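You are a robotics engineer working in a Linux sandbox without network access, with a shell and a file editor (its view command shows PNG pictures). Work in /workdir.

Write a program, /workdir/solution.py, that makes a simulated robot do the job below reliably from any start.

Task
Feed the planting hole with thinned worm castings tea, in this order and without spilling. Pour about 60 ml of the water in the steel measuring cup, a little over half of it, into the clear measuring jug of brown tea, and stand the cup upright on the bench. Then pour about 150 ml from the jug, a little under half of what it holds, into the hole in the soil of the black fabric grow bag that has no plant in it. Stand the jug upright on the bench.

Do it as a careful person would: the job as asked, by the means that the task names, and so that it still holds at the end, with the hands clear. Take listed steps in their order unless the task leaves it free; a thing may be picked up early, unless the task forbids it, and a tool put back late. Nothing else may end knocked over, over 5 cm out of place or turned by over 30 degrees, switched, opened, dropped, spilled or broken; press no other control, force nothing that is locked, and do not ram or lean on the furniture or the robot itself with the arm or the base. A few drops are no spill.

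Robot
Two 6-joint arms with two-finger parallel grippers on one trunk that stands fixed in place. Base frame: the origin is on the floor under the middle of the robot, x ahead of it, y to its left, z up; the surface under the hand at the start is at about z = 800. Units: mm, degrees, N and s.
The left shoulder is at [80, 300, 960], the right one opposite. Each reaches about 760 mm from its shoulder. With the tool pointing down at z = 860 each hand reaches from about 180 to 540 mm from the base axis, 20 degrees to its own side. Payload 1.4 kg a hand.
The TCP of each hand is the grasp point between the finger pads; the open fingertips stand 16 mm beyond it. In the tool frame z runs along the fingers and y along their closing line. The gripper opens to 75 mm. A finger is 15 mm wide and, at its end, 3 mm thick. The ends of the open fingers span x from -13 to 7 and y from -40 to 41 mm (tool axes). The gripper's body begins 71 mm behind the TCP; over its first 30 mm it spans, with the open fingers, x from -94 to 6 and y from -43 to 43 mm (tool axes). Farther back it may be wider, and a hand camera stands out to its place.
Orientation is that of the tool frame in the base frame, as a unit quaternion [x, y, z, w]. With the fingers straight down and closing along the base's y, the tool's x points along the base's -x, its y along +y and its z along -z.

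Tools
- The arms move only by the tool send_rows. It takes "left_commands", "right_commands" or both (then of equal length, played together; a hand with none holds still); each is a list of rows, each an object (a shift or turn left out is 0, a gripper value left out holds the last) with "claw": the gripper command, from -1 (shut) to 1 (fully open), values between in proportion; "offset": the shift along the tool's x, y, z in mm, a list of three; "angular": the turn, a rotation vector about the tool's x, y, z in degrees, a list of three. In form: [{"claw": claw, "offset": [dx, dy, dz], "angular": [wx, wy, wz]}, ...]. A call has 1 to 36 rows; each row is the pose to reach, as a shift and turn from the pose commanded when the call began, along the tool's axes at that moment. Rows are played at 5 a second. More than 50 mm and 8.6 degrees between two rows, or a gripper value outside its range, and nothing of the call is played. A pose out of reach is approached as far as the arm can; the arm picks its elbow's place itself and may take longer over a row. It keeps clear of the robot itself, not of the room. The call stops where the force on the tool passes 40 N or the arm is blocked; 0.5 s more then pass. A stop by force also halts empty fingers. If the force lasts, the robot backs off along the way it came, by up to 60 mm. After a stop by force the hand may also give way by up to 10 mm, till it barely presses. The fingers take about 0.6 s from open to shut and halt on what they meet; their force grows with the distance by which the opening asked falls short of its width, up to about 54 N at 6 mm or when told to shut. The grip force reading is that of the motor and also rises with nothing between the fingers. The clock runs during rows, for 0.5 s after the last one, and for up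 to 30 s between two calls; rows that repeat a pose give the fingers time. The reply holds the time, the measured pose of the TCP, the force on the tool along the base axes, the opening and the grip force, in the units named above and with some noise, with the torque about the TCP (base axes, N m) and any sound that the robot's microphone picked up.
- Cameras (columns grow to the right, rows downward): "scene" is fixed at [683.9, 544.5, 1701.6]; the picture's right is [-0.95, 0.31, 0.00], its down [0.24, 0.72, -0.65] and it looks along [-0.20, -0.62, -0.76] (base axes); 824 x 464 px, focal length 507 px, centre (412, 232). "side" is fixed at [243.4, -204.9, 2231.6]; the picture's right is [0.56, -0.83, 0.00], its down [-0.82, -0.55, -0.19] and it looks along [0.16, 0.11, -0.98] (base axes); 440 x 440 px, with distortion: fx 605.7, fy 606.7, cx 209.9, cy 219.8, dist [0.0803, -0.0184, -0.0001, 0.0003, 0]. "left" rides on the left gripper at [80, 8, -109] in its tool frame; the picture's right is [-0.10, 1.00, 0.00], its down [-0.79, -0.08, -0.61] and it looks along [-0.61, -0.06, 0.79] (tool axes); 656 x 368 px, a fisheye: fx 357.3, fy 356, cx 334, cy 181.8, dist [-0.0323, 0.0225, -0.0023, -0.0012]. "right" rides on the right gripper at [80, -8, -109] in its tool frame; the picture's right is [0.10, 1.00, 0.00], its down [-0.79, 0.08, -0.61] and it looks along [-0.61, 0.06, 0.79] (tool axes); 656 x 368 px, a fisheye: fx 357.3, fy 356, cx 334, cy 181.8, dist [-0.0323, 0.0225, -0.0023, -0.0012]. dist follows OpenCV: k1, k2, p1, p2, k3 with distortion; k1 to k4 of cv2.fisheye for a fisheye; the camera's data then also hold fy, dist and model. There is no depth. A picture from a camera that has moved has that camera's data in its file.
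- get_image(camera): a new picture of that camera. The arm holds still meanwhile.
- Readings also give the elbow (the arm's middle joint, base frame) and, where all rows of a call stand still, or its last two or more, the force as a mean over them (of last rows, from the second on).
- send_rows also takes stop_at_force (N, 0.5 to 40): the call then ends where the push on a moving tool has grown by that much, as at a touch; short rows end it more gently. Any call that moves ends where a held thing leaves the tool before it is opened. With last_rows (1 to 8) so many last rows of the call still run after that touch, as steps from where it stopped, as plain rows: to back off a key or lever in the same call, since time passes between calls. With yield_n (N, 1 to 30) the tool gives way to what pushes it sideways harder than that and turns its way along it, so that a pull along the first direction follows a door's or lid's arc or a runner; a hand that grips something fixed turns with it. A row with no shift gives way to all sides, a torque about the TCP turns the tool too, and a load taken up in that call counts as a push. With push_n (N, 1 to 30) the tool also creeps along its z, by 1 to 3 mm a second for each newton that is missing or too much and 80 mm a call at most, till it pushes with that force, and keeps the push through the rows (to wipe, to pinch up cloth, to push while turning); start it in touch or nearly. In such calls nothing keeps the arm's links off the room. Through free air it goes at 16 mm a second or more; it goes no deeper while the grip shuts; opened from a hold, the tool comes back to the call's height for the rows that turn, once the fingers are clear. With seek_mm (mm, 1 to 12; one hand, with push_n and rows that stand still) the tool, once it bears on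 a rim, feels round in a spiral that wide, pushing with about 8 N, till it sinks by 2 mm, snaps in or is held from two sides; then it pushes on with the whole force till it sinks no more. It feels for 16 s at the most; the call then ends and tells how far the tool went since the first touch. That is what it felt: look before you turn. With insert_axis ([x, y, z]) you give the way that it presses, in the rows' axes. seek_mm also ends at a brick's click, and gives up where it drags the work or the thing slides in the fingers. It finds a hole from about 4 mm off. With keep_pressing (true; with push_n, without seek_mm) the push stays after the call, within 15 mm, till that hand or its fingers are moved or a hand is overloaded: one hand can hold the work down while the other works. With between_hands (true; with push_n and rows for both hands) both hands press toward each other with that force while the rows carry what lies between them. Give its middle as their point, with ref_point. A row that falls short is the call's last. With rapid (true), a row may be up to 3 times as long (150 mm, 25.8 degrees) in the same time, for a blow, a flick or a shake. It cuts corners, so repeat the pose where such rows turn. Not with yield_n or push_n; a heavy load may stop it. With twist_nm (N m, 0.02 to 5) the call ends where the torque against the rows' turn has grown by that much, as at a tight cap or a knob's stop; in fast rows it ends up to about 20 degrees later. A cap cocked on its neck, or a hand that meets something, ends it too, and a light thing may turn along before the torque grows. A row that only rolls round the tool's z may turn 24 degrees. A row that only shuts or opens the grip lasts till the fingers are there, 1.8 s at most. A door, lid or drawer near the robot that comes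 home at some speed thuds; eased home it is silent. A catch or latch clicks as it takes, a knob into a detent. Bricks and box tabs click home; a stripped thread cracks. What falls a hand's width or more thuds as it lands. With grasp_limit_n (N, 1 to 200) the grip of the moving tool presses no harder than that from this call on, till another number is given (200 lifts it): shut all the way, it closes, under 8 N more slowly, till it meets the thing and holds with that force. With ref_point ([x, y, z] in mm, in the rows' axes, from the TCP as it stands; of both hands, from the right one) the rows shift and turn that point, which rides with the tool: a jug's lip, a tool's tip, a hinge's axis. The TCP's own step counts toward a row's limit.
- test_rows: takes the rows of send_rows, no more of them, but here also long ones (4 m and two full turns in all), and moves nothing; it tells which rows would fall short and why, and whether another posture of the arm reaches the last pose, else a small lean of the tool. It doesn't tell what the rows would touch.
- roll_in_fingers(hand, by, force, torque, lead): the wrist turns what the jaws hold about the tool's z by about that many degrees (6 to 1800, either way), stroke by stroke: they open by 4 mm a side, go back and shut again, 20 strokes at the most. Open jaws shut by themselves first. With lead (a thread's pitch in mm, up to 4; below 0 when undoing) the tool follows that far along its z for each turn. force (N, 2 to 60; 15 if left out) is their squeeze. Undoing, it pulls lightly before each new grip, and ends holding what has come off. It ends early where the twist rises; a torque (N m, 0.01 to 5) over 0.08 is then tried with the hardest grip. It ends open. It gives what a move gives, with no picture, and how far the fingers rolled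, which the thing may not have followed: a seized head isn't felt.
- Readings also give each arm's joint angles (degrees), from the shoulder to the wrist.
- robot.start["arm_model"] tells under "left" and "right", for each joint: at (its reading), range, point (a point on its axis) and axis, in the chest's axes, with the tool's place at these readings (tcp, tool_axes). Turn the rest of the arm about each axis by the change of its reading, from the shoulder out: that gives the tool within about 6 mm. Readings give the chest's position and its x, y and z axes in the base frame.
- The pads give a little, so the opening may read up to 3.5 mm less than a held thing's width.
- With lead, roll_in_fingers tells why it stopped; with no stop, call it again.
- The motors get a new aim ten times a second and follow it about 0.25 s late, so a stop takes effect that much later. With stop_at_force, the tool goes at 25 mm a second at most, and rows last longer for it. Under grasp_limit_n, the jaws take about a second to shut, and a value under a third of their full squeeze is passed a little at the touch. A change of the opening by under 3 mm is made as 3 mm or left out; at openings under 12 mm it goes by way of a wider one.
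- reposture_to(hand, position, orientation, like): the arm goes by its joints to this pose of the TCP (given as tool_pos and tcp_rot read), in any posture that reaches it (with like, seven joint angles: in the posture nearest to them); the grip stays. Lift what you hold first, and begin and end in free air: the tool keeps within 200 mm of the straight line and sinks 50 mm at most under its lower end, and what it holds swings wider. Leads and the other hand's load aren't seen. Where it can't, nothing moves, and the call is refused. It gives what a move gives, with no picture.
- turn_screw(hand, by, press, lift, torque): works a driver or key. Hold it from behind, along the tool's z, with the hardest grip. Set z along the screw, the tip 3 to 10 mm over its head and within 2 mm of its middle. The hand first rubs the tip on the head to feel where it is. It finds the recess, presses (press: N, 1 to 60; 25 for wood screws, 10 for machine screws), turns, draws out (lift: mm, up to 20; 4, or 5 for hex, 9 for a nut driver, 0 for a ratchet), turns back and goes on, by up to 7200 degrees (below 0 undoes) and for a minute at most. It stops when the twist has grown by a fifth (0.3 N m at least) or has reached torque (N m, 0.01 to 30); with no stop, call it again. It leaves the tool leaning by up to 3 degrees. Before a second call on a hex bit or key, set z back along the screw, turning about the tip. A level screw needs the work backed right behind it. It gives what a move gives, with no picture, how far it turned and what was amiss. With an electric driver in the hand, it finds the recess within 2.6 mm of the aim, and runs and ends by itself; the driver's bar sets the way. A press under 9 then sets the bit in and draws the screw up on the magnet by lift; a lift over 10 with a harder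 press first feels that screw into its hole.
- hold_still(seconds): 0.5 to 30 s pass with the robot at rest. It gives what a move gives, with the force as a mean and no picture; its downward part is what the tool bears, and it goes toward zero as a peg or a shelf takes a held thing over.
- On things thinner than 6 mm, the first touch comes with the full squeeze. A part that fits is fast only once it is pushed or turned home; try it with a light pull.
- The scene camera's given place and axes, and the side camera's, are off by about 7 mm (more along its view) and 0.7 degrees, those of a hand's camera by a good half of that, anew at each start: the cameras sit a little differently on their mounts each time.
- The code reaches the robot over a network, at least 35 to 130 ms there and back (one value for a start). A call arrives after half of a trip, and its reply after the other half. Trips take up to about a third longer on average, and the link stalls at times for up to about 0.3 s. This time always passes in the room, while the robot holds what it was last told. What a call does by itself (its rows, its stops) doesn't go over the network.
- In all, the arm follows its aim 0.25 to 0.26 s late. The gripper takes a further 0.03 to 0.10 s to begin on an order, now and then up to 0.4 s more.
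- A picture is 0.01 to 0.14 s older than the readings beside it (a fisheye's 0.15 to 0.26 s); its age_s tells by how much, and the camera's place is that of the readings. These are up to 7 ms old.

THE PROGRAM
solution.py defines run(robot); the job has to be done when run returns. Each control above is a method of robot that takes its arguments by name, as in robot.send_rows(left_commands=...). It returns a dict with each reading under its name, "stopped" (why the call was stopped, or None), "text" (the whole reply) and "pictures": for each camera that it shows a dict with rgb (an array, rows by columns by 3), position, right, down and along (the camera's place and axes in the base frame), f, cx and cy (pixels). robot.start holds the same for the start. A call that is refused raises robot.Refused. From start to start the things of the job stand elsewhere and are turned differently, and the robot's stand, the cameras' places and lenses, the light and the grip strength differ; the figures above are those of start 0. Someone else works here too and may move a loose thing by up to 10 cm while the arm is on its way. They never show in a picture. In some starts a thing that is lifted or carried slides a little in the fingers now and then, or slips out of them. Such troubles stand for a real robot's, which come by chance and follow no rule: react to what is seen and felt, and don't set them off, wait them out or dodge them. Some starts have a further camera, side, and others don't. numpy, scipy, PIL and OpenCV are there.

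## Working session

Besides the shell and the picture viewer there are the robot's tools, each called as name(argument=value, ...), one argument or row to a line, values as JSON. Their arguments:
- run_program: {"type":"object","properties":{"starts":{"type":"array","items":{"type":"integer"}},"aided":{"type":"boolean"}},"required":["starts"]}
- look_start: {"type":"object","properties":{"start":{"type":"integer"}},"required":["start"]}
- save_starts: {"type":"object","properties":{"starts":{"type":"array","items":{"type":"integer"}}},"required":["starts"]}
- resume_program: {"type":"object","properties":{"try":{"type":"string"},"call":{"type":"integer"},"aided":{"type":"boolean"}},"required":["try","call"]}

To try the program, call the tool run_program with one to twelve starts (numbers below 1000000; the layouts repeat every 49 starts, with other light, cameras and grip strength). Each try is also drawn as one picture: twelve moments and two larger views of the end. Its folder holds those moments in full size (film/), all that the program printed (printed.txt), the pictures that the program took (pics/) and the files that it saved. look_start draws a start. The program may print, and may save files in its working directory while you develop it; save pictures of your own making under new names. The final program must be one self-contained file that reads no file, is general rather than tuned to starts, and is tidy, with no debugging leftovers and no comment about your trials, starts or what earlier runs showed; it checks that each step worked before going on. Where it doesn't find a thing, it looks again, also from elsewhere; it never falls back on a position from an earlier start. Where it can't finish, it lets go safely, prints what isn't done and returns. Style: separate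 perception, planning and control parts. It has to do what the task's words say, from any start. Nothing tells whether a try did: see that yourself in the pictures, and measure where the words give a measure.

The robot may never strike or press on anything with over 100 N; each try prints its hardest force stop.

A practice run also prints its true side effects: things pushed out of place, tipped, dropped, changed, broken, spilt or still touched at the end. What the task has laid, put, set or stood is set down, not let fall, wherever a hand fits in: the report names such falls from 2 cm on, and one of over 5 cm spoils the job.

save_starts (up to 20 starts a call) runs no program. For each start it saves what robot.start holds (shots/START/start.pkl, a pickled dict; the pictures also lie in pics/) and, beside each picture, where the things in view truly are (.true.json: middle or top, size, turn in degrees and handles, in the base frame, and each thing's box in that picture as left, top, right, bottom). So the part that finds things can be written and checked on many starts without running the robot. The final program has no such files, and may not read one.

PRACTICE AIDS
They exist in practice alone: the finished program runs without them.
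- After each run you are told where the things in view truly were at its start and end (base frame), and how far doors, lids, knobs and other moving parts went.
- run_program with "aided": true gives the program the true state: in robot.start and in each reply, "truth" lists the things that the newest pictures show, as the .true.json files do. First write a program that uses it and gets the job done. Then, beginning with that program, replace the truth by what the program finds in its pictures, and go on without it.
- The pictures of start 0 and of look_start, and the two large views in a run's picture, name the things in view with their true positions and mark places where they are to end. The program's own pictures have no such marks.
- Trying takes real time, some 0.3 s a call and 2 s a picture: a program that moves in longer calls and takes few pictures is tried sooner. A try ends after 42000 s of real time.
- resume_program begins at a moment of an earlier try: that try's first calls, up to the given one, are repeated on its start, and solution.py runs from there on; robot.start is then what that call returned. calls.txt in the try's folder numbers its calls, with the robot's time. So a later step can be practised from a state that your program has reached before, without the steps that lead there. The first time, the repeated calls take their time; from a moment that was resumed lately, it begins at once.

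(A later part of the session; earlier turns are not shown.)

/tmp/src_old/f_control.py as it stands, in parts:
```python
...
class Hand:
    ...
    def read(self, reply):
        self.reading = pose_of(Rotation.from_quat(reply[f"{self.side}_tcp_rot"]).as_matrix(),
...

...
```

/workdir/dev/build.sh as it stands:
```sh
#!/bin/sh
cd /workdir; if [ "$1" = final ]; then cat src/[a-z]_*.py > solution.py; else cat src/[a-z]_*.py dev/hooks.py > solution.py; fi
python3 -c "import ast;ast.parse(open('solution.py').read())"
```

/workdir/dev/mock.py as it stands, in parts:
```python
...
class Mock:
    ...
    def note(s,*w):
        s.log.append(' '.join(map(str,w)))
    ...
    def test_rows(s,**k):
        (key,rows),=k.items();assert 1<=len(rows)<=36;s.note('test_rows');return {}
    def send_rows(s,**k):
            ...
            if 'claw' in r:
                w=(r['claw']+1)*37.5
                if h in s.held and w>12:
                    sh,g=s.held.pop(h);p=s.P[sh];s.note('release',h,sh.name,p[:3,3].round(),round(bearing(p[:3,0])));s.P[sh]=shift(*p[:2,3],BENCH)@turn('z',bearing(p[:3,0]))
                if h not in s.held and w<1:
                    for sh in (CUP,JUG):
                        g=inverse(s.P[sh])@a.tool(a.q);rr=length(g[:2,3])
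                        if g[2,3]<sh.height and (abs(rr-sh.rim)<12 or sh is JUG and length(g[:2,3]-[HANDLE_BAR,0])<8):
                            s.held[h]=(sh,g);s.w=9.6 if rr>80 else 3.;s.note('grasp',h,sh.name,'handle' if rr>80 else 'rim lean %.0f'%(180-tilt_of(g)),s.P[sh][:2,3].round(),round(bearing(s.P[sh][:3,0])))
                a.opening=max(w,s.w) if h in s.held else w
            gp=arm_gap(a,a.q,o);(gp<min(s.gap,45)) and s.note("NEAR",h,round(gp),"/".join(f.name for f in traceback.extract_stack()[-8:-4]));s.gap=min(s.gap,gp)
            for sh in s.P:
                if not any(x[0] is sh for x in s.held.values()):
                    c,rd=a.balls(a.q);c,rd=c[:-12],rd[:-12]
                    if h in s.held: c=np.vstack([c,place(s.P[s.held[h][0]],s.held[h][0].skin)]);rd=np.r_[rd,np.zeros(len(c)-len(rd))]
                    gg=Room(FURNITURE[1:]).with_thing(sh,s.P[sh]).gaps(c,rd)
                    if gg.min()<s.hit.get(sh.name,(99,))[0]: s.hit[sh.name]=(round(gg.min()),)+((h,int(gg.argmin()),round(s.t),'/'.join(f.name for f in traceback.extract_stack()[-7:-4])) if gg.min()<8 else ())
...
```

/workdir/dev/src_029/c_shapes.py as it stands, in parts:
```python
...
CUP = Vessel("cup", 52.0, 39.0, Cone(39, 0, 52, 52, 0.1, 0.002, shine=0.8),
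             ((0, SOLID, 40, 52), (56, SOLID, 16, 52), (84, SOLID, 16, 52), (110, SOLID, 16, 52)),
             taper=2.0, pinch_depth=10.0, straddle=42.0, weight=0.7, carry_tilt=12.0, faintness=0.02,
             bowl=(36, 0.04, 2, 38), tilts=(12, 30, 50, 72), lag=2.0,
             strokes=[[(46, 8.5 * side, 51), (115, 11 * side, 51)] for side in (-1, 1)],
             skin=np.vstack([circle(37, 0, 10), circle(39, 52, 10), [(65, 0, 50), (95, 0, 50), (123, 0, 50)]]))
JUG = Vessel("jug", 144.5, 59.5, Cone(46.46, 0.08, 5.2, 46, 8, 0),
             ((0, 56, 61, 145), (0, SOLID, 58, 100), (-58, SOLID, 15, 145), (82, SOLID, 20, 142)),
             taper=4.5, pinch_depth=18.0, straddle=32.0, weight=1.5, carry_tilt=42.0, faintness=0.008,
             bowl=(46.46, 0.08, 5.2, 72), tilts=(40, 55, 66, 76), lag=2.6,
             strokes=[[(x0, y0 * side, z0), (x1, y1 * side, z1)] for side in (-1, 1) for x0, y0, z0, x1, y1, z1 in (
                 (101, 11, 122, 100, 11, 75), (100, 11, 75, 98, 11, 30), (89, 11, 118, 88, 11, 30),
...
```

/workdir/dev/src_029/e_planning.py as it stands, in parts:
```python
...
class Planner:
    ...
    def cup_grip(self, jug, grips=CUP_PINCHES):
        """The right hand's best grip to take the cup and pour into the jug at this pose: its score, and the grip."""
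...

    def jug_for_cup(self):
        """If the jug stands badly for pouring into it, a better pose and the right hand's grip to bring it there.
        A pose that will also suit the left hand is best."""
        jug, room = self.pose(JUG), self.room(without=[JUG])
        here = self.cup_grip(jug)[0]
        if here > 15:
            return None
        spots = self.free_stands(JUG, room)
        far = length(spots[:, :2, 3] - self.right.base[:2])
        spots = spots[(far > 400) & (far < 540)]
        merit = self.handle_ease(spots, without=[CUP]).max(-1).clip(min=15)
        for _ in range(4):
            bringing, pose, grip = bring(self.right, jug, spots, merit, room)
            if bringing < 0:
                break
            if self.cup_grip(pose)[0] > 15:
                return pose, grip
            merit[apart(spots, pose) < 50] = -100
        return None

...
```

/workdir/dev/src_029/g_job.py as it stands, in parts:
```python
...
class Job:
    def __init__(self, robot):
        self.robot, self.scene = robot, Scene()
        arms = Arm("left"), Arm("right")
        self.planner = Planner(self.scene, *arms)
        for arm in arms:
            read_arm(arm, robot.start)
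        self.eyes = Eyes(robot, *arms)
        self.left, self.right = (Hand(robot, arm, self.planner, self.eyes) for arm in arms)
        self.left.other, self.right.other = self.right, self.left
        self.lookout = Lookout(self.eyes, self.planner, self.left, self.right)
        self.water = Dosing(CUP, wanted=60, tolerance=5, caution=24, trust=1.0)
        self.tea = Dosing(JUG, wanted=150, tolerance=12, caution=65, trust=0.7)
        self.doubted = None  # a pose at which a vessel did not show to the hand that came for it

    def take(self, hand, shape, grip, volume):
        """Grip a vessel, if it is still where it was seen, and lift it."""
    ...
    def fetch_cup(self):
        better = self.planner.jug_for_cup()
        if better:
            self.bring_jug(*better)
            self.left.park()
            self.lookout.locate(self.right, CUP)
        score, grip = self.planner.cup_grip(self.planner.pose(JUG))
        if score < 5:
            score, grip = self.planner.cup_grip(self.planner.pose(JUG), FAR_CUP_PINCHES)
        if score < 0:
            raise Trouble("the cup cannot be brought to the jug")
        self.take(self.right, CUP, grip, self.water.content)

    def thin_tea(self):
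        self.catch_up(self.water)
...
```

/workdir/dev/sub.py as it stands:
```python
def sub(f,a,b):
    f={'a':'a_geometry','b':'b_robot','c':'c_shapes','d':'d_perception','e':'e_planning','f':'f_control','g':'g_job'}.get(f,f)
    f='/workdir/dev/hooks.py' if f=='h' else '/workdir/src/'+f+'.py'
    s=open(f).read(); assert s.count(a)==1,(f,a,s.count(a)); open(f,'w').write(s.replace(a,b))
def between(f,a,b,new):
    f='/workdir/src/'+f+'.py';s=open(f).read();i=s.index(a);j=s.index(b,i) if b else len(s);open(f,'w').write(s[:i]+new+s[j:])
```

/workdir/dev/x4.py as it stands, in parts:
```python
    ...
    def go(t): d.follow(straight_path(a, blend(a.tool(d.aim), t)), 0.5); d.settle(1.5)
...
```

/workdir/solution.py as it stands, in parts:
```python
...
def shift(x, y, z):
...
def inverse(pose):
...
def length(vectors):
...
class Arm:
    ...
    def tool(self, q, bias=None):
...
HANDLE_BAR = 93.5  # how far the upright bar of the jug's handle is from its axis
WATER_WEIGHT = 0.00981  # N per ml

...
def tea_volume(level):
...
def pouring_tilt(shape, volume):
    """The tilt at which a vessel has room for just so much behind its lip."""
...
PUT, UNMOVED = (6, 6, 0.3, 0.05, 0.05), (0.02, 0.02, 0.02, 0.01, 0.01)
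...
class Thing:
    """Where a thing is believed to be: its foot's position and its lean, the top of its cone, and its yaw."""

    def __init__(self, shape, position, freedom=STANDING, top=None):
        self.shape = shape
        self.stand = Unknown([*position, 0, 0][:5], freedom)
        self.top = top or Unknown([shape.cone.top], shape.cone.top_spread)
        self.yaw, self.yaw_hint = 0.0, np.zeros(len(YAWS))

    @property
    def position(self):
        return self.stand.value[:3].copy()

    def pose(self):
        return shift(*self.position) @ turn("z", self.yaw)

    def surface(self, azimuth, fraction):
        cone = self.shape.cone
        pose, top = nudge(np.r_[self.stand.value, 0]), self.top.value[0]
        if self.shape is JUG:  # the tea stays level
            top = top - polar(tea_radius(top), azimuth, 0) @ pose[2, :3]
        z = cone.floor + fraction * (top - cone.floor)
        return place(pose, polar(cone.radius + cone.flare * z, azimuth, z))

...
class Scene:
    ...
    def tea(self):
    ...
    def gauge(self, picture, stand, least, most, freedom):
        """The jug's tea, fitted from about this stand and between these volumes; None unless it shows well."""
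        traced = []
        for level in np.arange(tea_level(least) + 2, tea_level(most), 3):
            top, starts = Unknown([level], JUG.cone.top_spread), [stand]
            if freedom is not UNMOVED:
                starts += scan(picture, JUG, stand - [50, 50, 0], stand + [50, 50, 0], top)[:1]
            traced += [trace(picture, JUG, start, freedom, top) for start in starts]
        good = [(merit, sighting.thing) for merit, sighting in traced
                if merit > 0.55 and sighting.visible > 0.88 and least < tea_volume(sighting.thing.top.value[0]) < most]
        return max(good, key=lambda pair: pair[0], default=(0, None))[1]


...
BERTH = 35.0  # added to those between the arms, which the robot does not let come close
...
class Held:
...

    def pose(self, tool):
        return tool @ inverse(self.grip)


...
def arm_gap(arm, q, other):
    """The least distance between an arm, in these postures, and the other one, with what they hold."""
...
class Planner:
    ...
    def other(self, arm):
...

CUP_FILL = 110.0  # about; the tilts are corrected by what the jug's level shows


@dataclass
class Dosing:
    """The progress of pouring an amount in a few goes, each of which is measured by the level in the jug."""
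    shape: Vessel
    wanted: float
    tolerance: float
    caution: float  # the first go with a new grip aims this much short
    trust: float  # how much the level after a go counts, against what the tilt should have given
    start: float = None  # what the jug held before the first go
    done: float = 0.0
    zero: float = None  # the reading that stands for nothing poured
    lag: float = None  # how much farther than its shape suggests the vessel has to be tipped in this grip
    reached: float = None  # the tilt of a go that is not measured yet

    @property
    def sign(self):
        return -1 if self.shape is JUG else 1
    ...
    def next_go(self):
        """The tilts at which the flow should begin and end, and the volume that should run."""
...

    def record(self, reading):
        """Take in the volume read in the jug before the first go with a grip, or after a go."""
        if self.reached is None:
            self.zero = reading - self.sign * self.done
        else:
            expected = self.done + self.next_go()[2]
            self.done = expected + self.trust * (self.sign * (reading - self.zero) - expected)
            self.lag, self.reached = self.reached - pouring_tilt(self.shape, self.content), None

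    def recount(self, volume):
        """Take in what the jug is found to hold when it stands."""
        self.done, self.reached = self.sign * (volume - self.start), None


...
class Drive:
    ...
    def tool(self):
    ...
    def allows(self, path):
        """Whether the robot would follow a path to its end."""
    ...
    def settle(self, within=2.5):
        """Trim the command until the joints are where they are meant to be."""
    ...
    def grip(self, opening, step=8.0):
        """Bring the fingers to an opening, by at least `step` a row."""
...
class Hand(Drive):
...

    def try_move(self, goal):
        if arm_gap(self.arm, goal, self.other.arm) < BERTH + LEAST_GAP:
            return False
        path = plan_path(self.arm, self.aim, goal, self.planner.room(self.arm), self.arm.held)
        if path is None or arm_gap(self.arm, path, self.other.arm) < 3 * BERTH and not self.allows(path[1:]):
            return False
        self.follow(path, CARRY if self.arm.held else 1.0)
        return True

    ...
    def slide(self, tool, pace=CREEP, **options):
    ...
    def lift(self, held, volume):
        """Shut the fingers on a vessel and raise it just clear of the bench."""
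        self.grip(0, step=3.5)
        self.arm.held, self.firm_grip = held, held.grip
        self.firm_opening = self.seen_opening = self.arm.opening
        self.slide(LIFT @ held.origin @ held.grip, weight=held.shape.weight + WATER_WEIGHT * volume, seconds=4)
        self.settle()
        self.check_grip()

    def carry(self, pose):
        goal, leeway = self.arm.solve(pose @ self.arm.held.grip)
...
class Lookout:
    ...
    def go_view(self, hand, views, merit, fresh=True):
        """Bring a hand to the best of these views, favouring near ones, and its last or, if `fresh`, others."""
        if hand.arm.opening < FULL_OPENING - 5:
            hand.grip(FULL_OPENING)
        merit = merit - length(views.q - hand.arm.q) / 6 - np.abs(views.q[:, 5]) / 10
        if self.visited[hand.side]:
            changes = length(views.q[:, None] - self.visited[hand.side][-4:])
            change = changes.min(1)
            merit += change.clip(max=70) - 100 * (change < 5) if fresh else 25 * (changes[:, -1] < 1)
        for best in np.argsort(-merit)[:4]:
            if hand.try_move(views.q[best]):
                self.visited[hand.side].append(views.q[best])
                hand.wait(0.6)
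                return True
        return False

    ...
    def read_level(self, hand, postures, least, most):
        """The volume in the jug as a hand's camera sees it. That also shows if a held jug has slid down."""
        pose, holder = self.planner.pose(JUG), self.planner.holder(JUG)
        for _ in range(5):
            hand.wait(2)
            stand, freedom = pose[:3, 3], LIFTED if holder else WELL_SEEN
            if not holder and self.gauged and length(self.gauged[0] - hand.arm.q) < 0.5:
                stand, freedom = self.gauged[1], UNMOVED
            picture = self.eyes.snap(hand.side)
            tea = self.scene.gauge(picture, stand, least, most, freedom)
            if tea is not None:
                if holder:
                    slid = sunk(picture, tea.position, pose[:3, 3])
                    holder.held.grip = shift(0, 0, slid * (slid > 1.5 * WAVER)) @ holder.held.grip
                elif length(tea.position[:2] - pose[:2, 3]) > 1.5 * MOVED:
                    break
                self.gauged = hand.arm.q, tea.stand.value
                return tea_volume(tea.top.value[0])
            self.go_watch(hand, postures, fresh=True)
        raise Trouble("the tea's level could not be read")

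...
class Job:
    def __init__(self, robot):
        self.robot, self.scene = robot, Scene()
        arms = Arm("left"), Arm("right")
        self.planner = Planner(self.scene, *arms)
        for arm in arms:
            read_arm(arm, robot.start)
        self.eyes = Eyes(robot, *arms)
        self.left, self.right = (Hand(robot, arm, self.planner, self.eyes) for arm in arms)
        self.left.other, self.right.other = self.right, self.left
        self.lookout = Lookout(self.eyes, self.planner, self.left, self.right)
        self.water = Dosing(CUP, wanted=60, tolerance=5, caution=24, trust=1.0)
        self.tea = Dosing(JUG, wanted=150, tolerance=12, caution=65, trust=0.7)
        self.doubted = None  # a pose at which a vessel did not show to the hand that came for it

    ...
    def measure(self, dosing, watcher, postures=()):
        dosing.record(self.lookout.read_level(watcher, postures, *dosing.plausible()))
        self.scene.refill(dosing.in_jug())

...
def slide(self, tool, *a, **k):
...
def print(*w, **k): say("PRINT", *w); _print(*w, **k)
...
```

View /tmp/m.png

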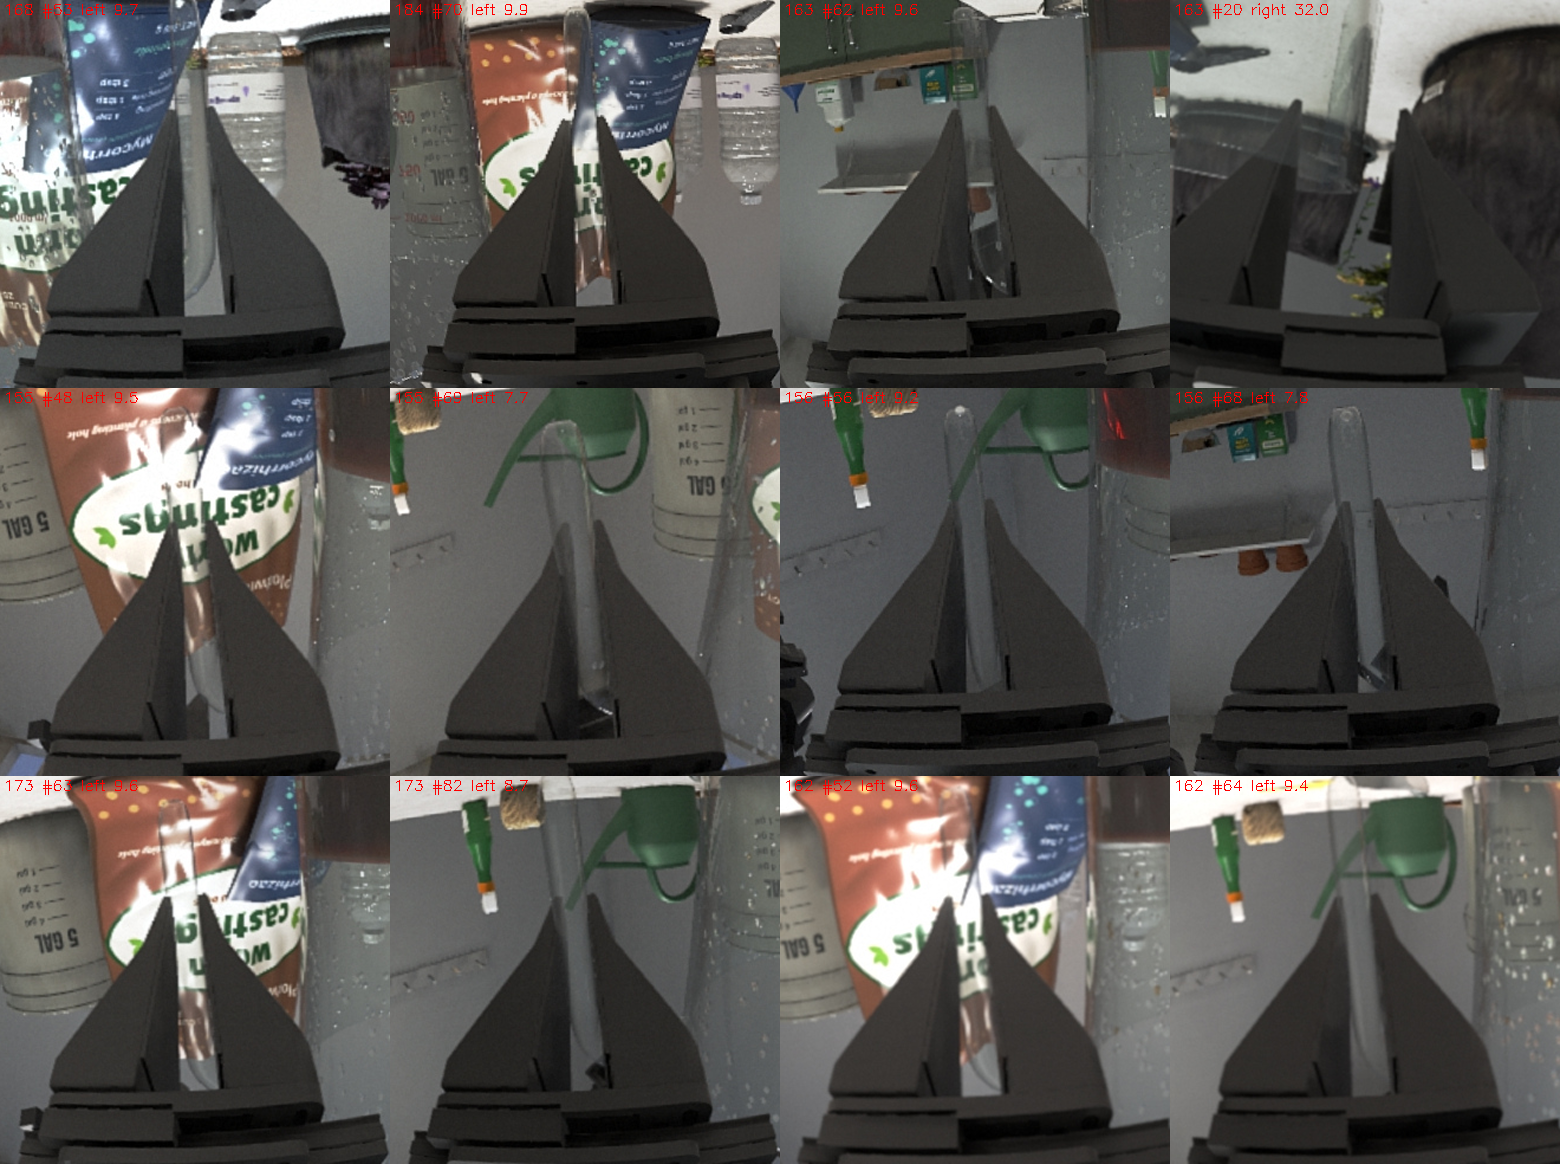

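```bash
cd /workdir && python3 - <<'E'
import sys; sys.path.insert(0,'dev')
from sub import *
sub('c','''WATER_WEIGHT =''','''HANDLE_HELD = 8.3  # the least opening of fingers that have a good hold of that bar
WATER_WEIGHT =''')
sub('d','''        good = [(merit, sighting.thing) for merit, sighting in traced
                if merit > 0.55 and sighting.visible > 0.88 and least < tea_volume(sighting.thing.top.value[0]) < most]''',
'''        enough = 0.35 if freedom is UNMOVED else 0.55
        good = [(merit, sighting.thing) for merit, sighting in traced if merit > enough and sighting.visible > 0.88
                and least < tea_volume(sighting.thing.top.value[0]) < most]''')
sub('e','''    def pose(self, tool):
        return tool @ inverse(self.grip)
''','''    @property
    def by_handle(self):
        return length(self.grip[:2, 3]) > self.shape.rim

    def pose(self, tool):
        return tool @ inverse(self.grip)
''')
sub('e','''    trust: float  # how much the level after a go counts, against what the tilt should have given
''','''    blur: float  # how far the difference between two readings from the same place may be off
''')
between('e_planning','    def record(self, reading):','    def recount(','''    def record(self, reading, same_place):
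        """Take in the volume read in the jug before the first go with a grip, or after a go.
        It is weighed against what the tilt should have given."""
        if self.reached is not None:
            begin, end, amount = self.next_go()
            expected = self.done + amount * np.clip((self.reached - begin) / max(end - begin, 0.1), 0, 1.3)
            doubt = 1.5 + amount * (0.3 if self.lag is None else 0.13)
            trust = doubt ** 2 / (doubt ** 2 + (self.blur + (0 if same_place else VIEW_BLUR)) ** 2)
            self.done = expected + trust * (self.sign * (reading - self.zero) - expected)
            self.lag = self.reached - pouring_tilt(self.shape, self.content)
        if self.reached is None or not same_place:
            self.zero = reading - self.sign * self.done
        self.reached = None

''')
sub('e','''the tilts are corrected by what the jug's level shows
''','''the tilts are corrected by what the jug's level shows
VIEW_BLUR = 14.0  # how far readings of the same level from different places may differ
''')
sub('f','''    def try_move(self, goal):
''','''    def try_move(self, goal, wary=False):
        """Go to a posture if there is a free way. Near the other arm, or if `wary`, the robot is asked first."""
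''')
sub('f','''        if path is None or arm_gap(self.arm, path, self.other.arm) < 3 * BERTH and not self.allows(path[1:]):
            return False
''','''        if path is None:
            return False
        if (wary or arm_gap(self.arm, path, self.other.arm) < 3 * BERTH) and not self.allows(path[1:]):
            return False
''')
sub('f','''        self.grip(0, step=3.5)
        self.arm.held, self''','''        self.grip(0, step=3.5)
        if held.by_handle and self.arm.opening < HANDLE_HELD:  # only the fingertips have caught it
            self.grip(held.shape.straddle, step=3.5)
            held.origin = shift(*15 * self.tool[:2, 2], 0) @ held.origin
            self.slide(held.origin @ held.grip)
            self.settle(1.5)
            self.grip(0, step=3.5)
        self.arm.held, self''')
sub('g','hand.try_move(views.q[best]):','hand.try_move(views.q[best], wary=True):')
sub('g','''        """The volume in the jug as a hand's camera sees it. That also shows if a held jug has slid down."""''',
'''        """The volume in the jug as a hand's camera sees it, and whether that is from the same place as last time.
        The picture also shows if a held jug has slid down."""''')
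sub('g','''            if not holder and self.gauged and length(self.gauged[0] - hand.arm.q) < 0.5:
''','''            moved = length(self.gauged[0] - hand.arm.q) if self.gauged else np.inf
            if not holder and moved < 0.5:
''')
sub('g','''                return tea_volume(tea.top.value[0])
''','''                return tea_volume(tea.top.value[0]), moved < 3
''')
sub('g','caution=24, trust=1.0','caution=24, blur=2')
sub('g','caution=65, trust=0.7','caution=65, blur=13')
sub('g','dosing.record(self.lookout.read_level(','dosing.record(*self.lookout.read_level(')
s=open('dev/mock.py').read()
s=s.replace("s.w=9.6 if rr>80 else 3.;","s.w=9.6 if rr>80 else 3.;s.w,s.fault=(6.3,None) if rr>80 and s.fault==['tips'] else (s.w,s.fault);").replace("s.note('test_rows');","")
open('dev/mock.py','w').write(s)
E
dev/build.sh final; awk 'length>120{print FILENAME": "FNR": "length}' src/*.py
export OMP_NUM_THREADS=1; (timeout 100 python3 dev/mock.py 16:tips 1:stop:cup:50 > /tmp/m1.txt 2>&1 &  timeout 100 python3 dev/mock.py 27 1:stop:jug:60 > /tmp/m2.txt 2>&1; wait); cat /tmp/m1.txt /tmp/m2.txt | grep -v "^ W"
python3 - <<'E'
import ast,re,collections
s=open('/workdir/solution.py').read();t=ast.parse(s);w=collections.Counter(re.findall(r'[A-Za-z_]\w*',s))
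names={n.name for n in ast.walk(t) if isinstance(n,(ast.FunctionDef,ast.ClassDef))}|{n.id for n in ast.walk(t) if isinstance(n,ast.Name) and isinstance(n.ctx,ast.Store)}|{n.attr for n in ast.walk(t) if isinstance(n,ast.Attribute) and isinstance(n.ctx,ast.Store)}
print('unused',[n for n in names if w[n]<2])
E
```

```text
== 16:tips cpu 23 robot 734s calls 331 pics 74 water 59 hole 147 spill 0 armgap 74 {'bag': (18,), 'cup': (20,), 'jug': (7, 'right', 14, 132, 'take/lift/slide')} held 96+198 high 143
   grasp right jug handle [ 653. -140.] 81 | release right jug [ 652. -141.  800.] 81 | PRINT Held up: the jug is not in the fingers. | grasp right jug handle [ 652. -141.] 81 | release right jug [ 574. -299.  800.] 100 | grasp right cup rim lean 35 [ 477. -148.] -171 | go cup 33 | go cup 59 | release right cup [ 458. -391.  804.] -160 | PRINT Held up: the jug does not show where it was. | grasp right jug handle [ 574. -299.] 100 | release right jug [ 545. -178.  804.] 100 | grasp left jug handle [ 545. -178.] 100 | showing [670] [ 545. -178.] 100 0s | go jug 75 | go jug 147 | release left jug [ 547. -180.  799.] 101 | PRINT Water added: 59 ml. Tea poured: 147 ml.
== 1:stop:cup:50 cpu 21 robot 605s calls 297 pics 65 water 58 hole 147 spill 0 armgap 78 {'jug': (9,), 'bag': (32,), 'cup': (18,)} held 209+137 high 207
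   grasp right cup rim lean 15 [ 309. -110.] 73 | go cup 34 | STOP | PRINT Held up: the right arm's move ended early (force). | release right cup [ 353. -118.  803.] 80 | grasp right cup rim lean 15 [ 353. -118.] 80 | go cup 54 | go cup 58 | release right cup [ 353. -148.  803.] 100 | grasp left jug handle [ 509. -226.] 60 | showing [670] [ 509. -226.] 60 0s | go jug 74 | go jug 147 | release left jug [ 507. -226.  793.] 60 | PRINT Water added: 59 ml. Tea poured: 147 ml.
== 27 cpu 19 robot 484s calls 240 pics 51 water 59 hole 147 spill 0 armgap 86 {'cup': (39,), 'jug': (10,), 'bag': (32,)} held 86+159 high 125
   grasp right cup rim lean 35 [ 388. -264.] 134 | go cup 34 | go cup 59 | release right cup [ 409. -360.  804.] 140 | grasp right jug rim lean 25 [ 544. -141.] -86 | release right jug [ 469. -151.  811.] -120 | grasp left jug handle [ 469. -151.] -120 | showing [626, 670, 558, 538, 670] [ 553. -180.] -160 1s | go jug 70 | go jug 147 | release left jug [ 553. -179.  793.] -160 | PRINT Water added: 59 ml. Tea poured: 147 ml.
== 1:stop:jug:60 cpu 24 robot 626s calls 289 pics 62 water 59 hole 133 spill 0 armgap 78 {'jug': (11,), 'bag': (27,), 'cup': (27,)} held 99+254 high 218
   grasp right cup rim lean 15 [ 309. -110.] 73 | go cup 34 | go cup 59 | release right cup [ 353. -147.  804.] 100 | grasp left jug handle [ 509. -226.] 60 | showing [670] [ 509. -226.] 60 0s | go jug 74 | STOP | PRINT Held up: the left arm's move ended early (force). | release left jug [ 541. -247.  806.] 60 | grasp left jug handle [ 541. -247.] 60 | showing [670] [ 541. -247.] 60 0s | go jug 87 | go jug 133 | release left jug [ 547. -252.  806.] 60 | PRINT Water added: 59 ml. Tea poured: 133 ml.
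unused ['__len__']
```

run_program(
  starts=[501,512,523,534,545,556],
  aided=false,
)

```text
start 501: the program ran to its end; ended at 188 s after 98 calls; force stops 0; side effects: measuring cup tipped; spilled 99 ml or g; measuring cup was dropped, not set down; something was spilt; picture: runs/030_start501/film.png
truly, at the start (base frame, mm): measuring cup middle [375.0, -184.0, 826.0], turned -109.0 degrees; measuring jug middle [629.0, -170.0, 872.0], turned 72.0 degrees; potting bench top [860.0, -140.0, 800.0], turned -90.0 degrees; open grow bag middle [600.0, 121.0, 877.0], turned -90.0 degrees; grow bag rim middle [600.0, 120.0, 993.0]
truly, at the end (base frame, mm): measuring cup middle [447.0, -155.0, 827.0], turned 154.0 degrees; measuring jug middle [629.0, -170.0, 872.0], turned 72.0 degrees; potting bench top [860.0, -140.0, 800.0], turned -90.0 degrees; open grow bag middle [600.0, 121.0, 877.0], turned -90.0 degrees
Held up: the right arm's move ended early (stopped in row 10 (right hand): the held thing left the tool; the commanded pose is now the measured one).
Held up: the cup has slipped out of the fingers and fallen.
Not done: adding the water to the tea and standing the cup; pouring the tea into the hole and standing the jug.
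Water added: 0 ml. Tea poured: 0 ml.

start 512: the program ran to its end; ended at 673 s after 359 calls; force stops 0; side effects: none; picture: runs/030_start512/film.png
truly, at the start (base frame, mm): measuring cup middle [358.0, -173.0, 826.0], turned 14.0 degrees; measuring jug middle [549.0, -177.0, 872.0], turned -1.0 degrees; potting bench top [760.0, -140.0, 800.0], turned -90.0 degrees; open grow bag middle [500.0, 121.0, 877.0], turned -90.0 degrees; grow bag rim middle [500.0, 120.0, 993.0]; mycorrhizae pouch middle [759.0, -222.0, 854.0], turned -121.0 degrees; potting scoop middle [635.0, -620.0, 821.0], turned -28.0 degrees; pouch top middle [819.0, -257.0, 927.0]
truly, at the end (base frame, mm): measuring cup middle [401.0, -388.0, 826.0], turned -9.0 degrees; measuring jug middle [430.0, -236.0, 872.0], turned 76.0 degrees; potting bench top [760.0, -140.0, 800.0], turned -90.0 degrees; open grow bag middle [500.0, 120.0, 877.0], turned -90.0 degrees; grow bag rim middle [499.0, 120.0, 993.0]
Water added: 60 ml. Tea poured: 152 ml.

start 523: the program ran to its end; ended at 647 s after 343 calls; force stops 0; side effects: none; picture: runs/030_start523/film.png
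truly, at the start (base frame, mm): measuring cup middle [384.0, -258.0, 826.0], turned -80.0 degrees; measuring jug middle [540.0, -246.0, 872.0], turned -84.0 degrees; potting bench top [760.0, -90.0, 800.0], turned -90.0 degrees; open grow bag middle [500.0, 170.0, 877.0], turned -90.0 degrees; grow bag rim middle [500.0, 170.0, 993.0]; dry leaf middle [726.0, 289.0, 802.0], turned -48.0 degrees; potting scoop middle [635.0, -570.0, 821.0], turned -28.0 degrees
truly, at the end (base frame, mm): measuring cup middle [385.0, -99.0, 826.0], turned -80.0 degrees; measuring jug middle [370.0, -280.0, 872.0], turned -177.0 degrees; potting bench top [760.0, -90.0, 800.0], turned -90.0 degrees; open grow bag middle [500.0, 170.0, 877.0], turned -90.0 degrees; grow bag rim middle [499.0, 170.0, 993.0]
Water added: 57 ml. Tea poured: 151 ml.

start 534: the program ran to its end; ended at 675 s after 346 calls; force stops 0; side effects: none; picture: runs/030_start534/film.png
truly, at the start (base frame, mm): measuring cup middle [360.0, -267.0, 826.0], turned -131.0 degrees; measuring jug middle [579.0, -133.0, 872.0], turned 104.0 degrees; potting bench top [810.0, -90.0, 800.0], turned -90.0 degrees; open grow bag middle [550.0, 171.0, 877.0], turned -90.0 degrees; grow bag rim middle [550.0, 170.0, 993.0]; potting scoop middle [685.0, -570.0, 821.0], turned -28.0 degrees; mycorrhizae pouch middle [809.0, -172.0, 854.0], turned -121.0 degrees
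truly, at the end (base frame, mm): measuring cup middle [368.0, -355.0, 826.0], turned -139.0 degrees; measuring jug middle [497.0, -186.0, 872.0], turned 100.0 degrees; potting bench top [810.0, -90.0, 800.0], turned -90.0 degrees; open grow bag middle [550.0, 170.0, 877.0], turned -90.0 degrees; grow bag rim middle [549.0, 170.0, 993.0]
Water added: 59 ml. Tea poured: 149 ml.

start 545: the program ran to its end; ended at 858 s after 458 calls; force stops 0; side effects: none; picture: runs/030_start545/film.png
truly, at the start (base frame, mm): measuring cup middle [423.0, -226.0, 826.0], turned -142.0 degrees; measuring jug middle [610.0, -165.0, 872.0], turned -90.0 degrees; potting bench top [810.0, -90.0, 800.0], turned -90.0 degrees; open grow bag middle [550.0, 171.0, 877.0], turned -90.0 degrees; grow bag rim middle [550.0, 170.0, 993.0]; potting scoop middle [685.0, -570.0, 821.0], turned -28.0 degrees; dry leaf middle [776.0, 289.0, 802.0], turned -48.0 degrees; mycorrhizae pouch middle [809.0, -172.0, 854.0], turned -121.0 degrees
truly, at the end (base frame, mm): measuring cup middle [389.0, -366.0, 826.0], turned -142.0 degrees; measuring jug middle [541.0, -226.0, 872.0], turned -158.0 degrees; potting bench top [810.0, -90.0, 800.0], turned -90.0 degrees; open grow bag middle [550.0, 170.0, 877.0], turned -90.0 degrees; grow bag rim middle [549.0, 170.0, 993.0]
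Held up: no way to pour from the cup.
Held up: no way to pour from the cup.
Water added: 57 ml. Tea poured: 155 ml.

start 556: the program ran to its end; ended at 734 s after 366 calls; force stops 0; side effects: none; picture: runs/030_start556/film.png
truly, at the start (base frame, mm): measuring cup middle [381.0, -273.0, 826.0], turned -106.0 degrees; measuring jug middle [582.0, -171.0, 872.0], turned 42.0 degrees; potting bench top [810.0, -140.0, 800.0], turned -90.0 degrees; open grow bag middle [550.0, 121.0, 877.0], turned -90.0 degrees; grow bag rim middle [550.0, 120.0, 993.0]; mycorrhizae pouch middle [809.0, -222.0, 854.0], turned -121.0 degrees; potting scoop middle [685.0, -620.0, 821.0], turned -28.0 degrees
truly, at the end (base frame, mm): measuring cup middle [375.0, -417.0, 826.0], turned -142.0 degrees; measuring jug middle [480.0, -249.0, 872.0], turned 72.0 degrees; potting bench top [810.0, -140.0, 800.0], turned -90.0 degrees; open grow bag middle [550.0, 120.0, 877.0], turned -90.0 degrees; grow bag rim middle [549.0, 120.0, 993.0]
Held up: the cup does not show where it was.
Held up: the right arm's move ended early (row 9 (row 9: the arm would meet the robot's body; short by 5.0 mm and 1.0 degrees)).
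Water added: 59 ml. Tea poured: 152 ml.
```

```bash
cd /workdir; ls runs/030_start501 runs/030_start501/pics | grep -v json | tr '\n' ' '; sed -n 55,98p runs/030_start501/calls.txt | tr '\n' ';'; python3 - <<'E'
import glob,cv2,numpy as np
fs=sorted(glob.glob('/workdir/runs/030_start501/pics/*.png'))[-6:]
ims=[cv2.putText(cv2.resize(cv2.imread(f),(656,368)),f.split('/')[-1],(3,14),0,.5,(0,0,255),1) for f in fs]
cv2.imwrite('/tmp/m.png',np.vstack([np.hstack(ims[k:k+2]) for k in (0,2,4)]))
E
```

```text
runs/030_start501: calls.txt film film.png pics printed.txt solution.py  runs/030_start501/pics: 000_left.png 000_right.png 000_scene.png 000_side.png 007_scene.png 008_side.png 012_right.png 019_right.png 024_right.png 029_right.png 036_right.png 040_right.png 046_right.png 051_right.png 058_left.png 063_left.png 070_left.png 074_left.png 079_left.png 088_right.png 093_right.png 102_right.png 106_left.png 111_left.png 55 104.8 s test_rows;56 107.8 s send_rows;57 109.0 s hold_still;58 109.1 s get_image;59 109.9 s test_rows;60 113.5 s send_rows;61 114.7 s hold_still;62 114.8 s get_image;63 120.3 s send_rows;64 125.0 s send_rows;65 126.8 s send_rows;66 130.4 s send_rows;67 131.6 s send_rows;68 132.7 s hold_still;69 132.8 s get_image;70 134.5 s send_rows;71 137.5 s send_rows;72 138.6 s hold_still;73 138.7 s get_image;74 140.3 s send_rows;75 141.8 s send_rows;76 143.2 s send_rows;77 146.3 s send_rows;78 150.9 s send_rows;79 152.3 s send_rows;80 152.4 s get_image;81 153.0 s test_rows;82 157.6 s send_rows;83 158.8 s hold_still;84 158.9 s get_image;85 159.9 s test_rows;86 163.5 s send_rows;87 164.7 s hold_still;88 164.8 s get_image;89 168.2 s send_rows;90 170.4 s hold_still;91 172.0 s send_rows;92 175.2 s send_rows;93 177.4 s send_rows;94 177.5 s test_rows;95 180.5 s send_rows;96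 184.3 s send_rows;97 186.5 s send_rows;98 188.4 s send_rows;
```

View /tmp/m.png

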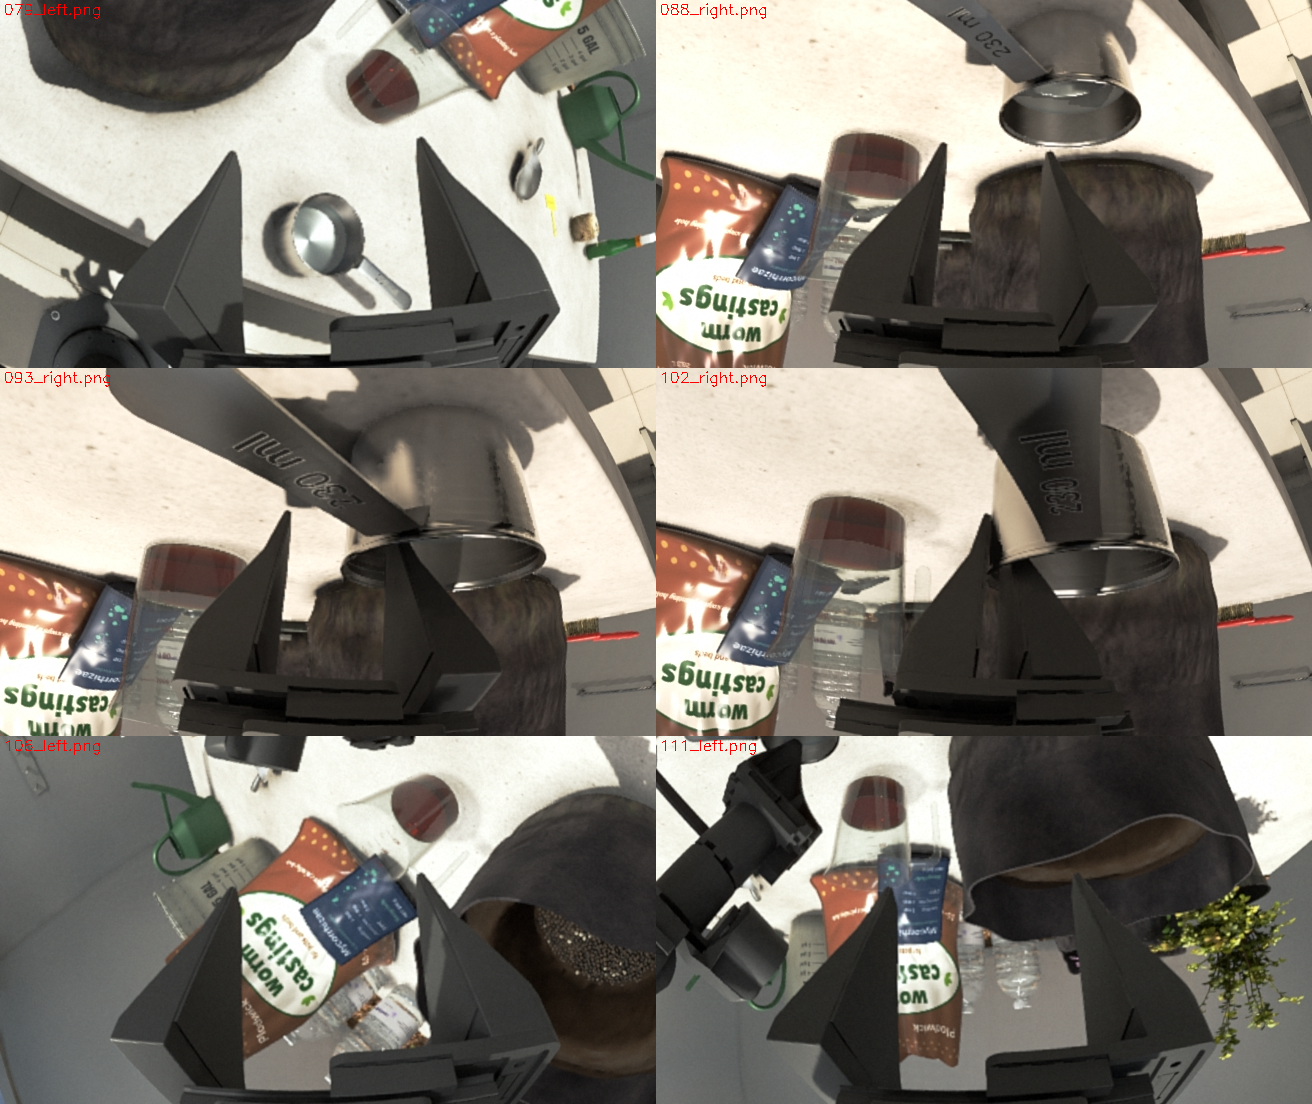

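View /workdir/runs/030_start501/film.png

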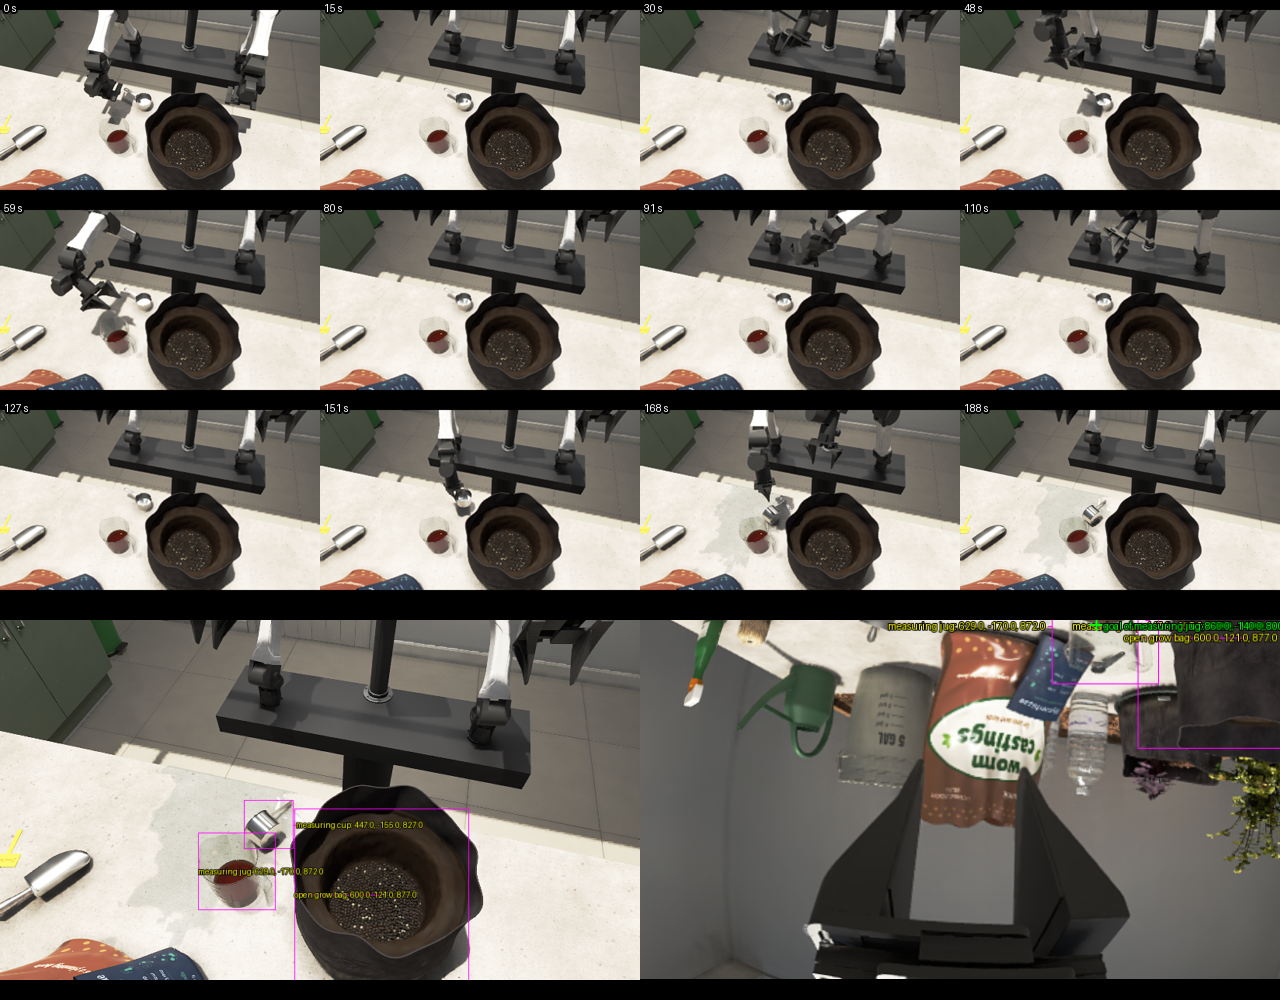

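```bash
cd /workdir && cp -r src dev/src_030 && python3 - <<'E'
import sys; sys.path.insert(0,'dev')
from sub import *
sub('e','''    def jug_for_cup(self):
        """If the jug stands badly for pouring into it, a better pose and the right hand's grip to bring it there.
        A pose that will also suit the left hand is best."""
        jug, room = self.pose(JUG), self.room(without=[JUG])
        here = self.cup_grip(jug)[0]
        if here > 15:
''','''    def jug_for_cup(self, least):
        """If pouring into the jug has less than this ease, a better pose and the right hand's grip to bring it there.
        A pose that will also suit the left hand is best."""
        jug, room = self.pose(JUG), self.room(without=[JUG])
        if self.cup_grip(jug)[0] > least:
''')
sub('e','            if self.cup_grip(pose)[0] > 15:','            if self.cup_grip(pose)[0] > least:')
sub('g','''        better = self.planner.jug_for_cup()
''','''        better = self.planner.jug_for_cup(self.cup_ease)
''')
sub('g','''        self.take(self.right, CUP, grip, self.water.content)
''','''        self.take(self.right, CUP, grip, self.water.content)
        self.cup_ease = min(self.cup_ease + 10, 35)
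''')
sub('g','''        self.doubted = None  # a pose''','''        self.cup_ease = 15  # asked of the pour from the cup; more each time that the cup has to be taken anew
        self.doubted = None  # a pose''')
E
dev/build.sh final; awk 'length>120{print FILENAME": "FNR": "length}' src/*.py
export OMP_NUM_THREADS=1; (timeout 60 python3 dev/mock.py 6:slip:cup:20 > /tmp/m1.txt 2>&1 &  timeout 60 python3 dev/mock.py 11:stop:cup:50 > /tmp/m2.txt 2>&1; wait); cat /tmp/m1.txt /tmp/m2.txt | grep -v "^ W"
python3 - <<'E'
import glob,cv2,numpy as np
rows=[]
for s in (512,523,534,545,556):
    f=sorted(glob.glob(f'/workdir/runs/030_start{s}/film/*'));p=sorted(glob.glob(f'/workdir/runs/030_start{s}/pics/*right.png'))
    im=cv2.imread(f'/workdir/runs/030_start{s}/film.png')
    rows.append(np.hstack([cv2.resize(x,(500,281)) for x in (im[410:590,320:640],im[620:980,:640],cv2.imread(p[-1]))]))
cv2.imwrite('/tmp/m.png',np.vstack(rows))
E
```

```text
== 6:slip:cup:20 cpu 18 robot 582s calls 292 pics 56 water 59 hole 147 spill 0 armgap 90 {'cup': (30,), 'bag': (31,), 'jug': (10,)} held 109+165 high 145
   grasp right cup rim lean 35 [ 457. -199.] -142 | SLIP | PRINT Held up: the right arm's move ended early (the held thing left the tool). | grasp right cup rim lean 35 [ 461. -195.] -132 | go cup 34 | go cup 59 | release right cup [ 410. -331.  805.] -140 | grasp right jug handle [ 610. -150.] -90 | release right jug [ 586. -120.  797.] -121 | grasp left jug handle [ 586. -120.] -121 | showing [545, 620, 654, 653] [ 523. -150.] -160 1s | go jug 73 | go jug 147 | release left jug [ 526. -153.  799.] -160 | PRINT Water added: 59 ml. Tea poured: 147 ml.
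== 11:stop:cup:50 cpu 21 robot 673s calls 322 pics 71 water 57 hole 146 spill 0 armgap 74 {'jug': (12,), 'bag': (29,), 'cup': (43,)} held 183+165 high 195
   grasp right cup rim lean 35 [ 389. -143.] -109 | go cup 34 | STOP | PRINT Held up: the right arm's move ended early (force). | release right cup [ 432. -179.  804.] -80 | grasp right jug rim lean 35 [ 624. -184.] 72 | release right jug [ 578. -238.  808.] 81 | grasp right cup rim lean 25 [ 432. -179.] -80 | go cup 55 | go cup 57 | release right cup [ 434. -330.  804.] -60 | grasp left jug handle [ 578. -238.] 81 | showing [670] [ 578. -238.] 81 0s | go jug 73 | go jug 146 | release left jug [ 575. -238.  794.] 81 | PRINT Water added: 58 ml. Tea poured: 146 ml.
```

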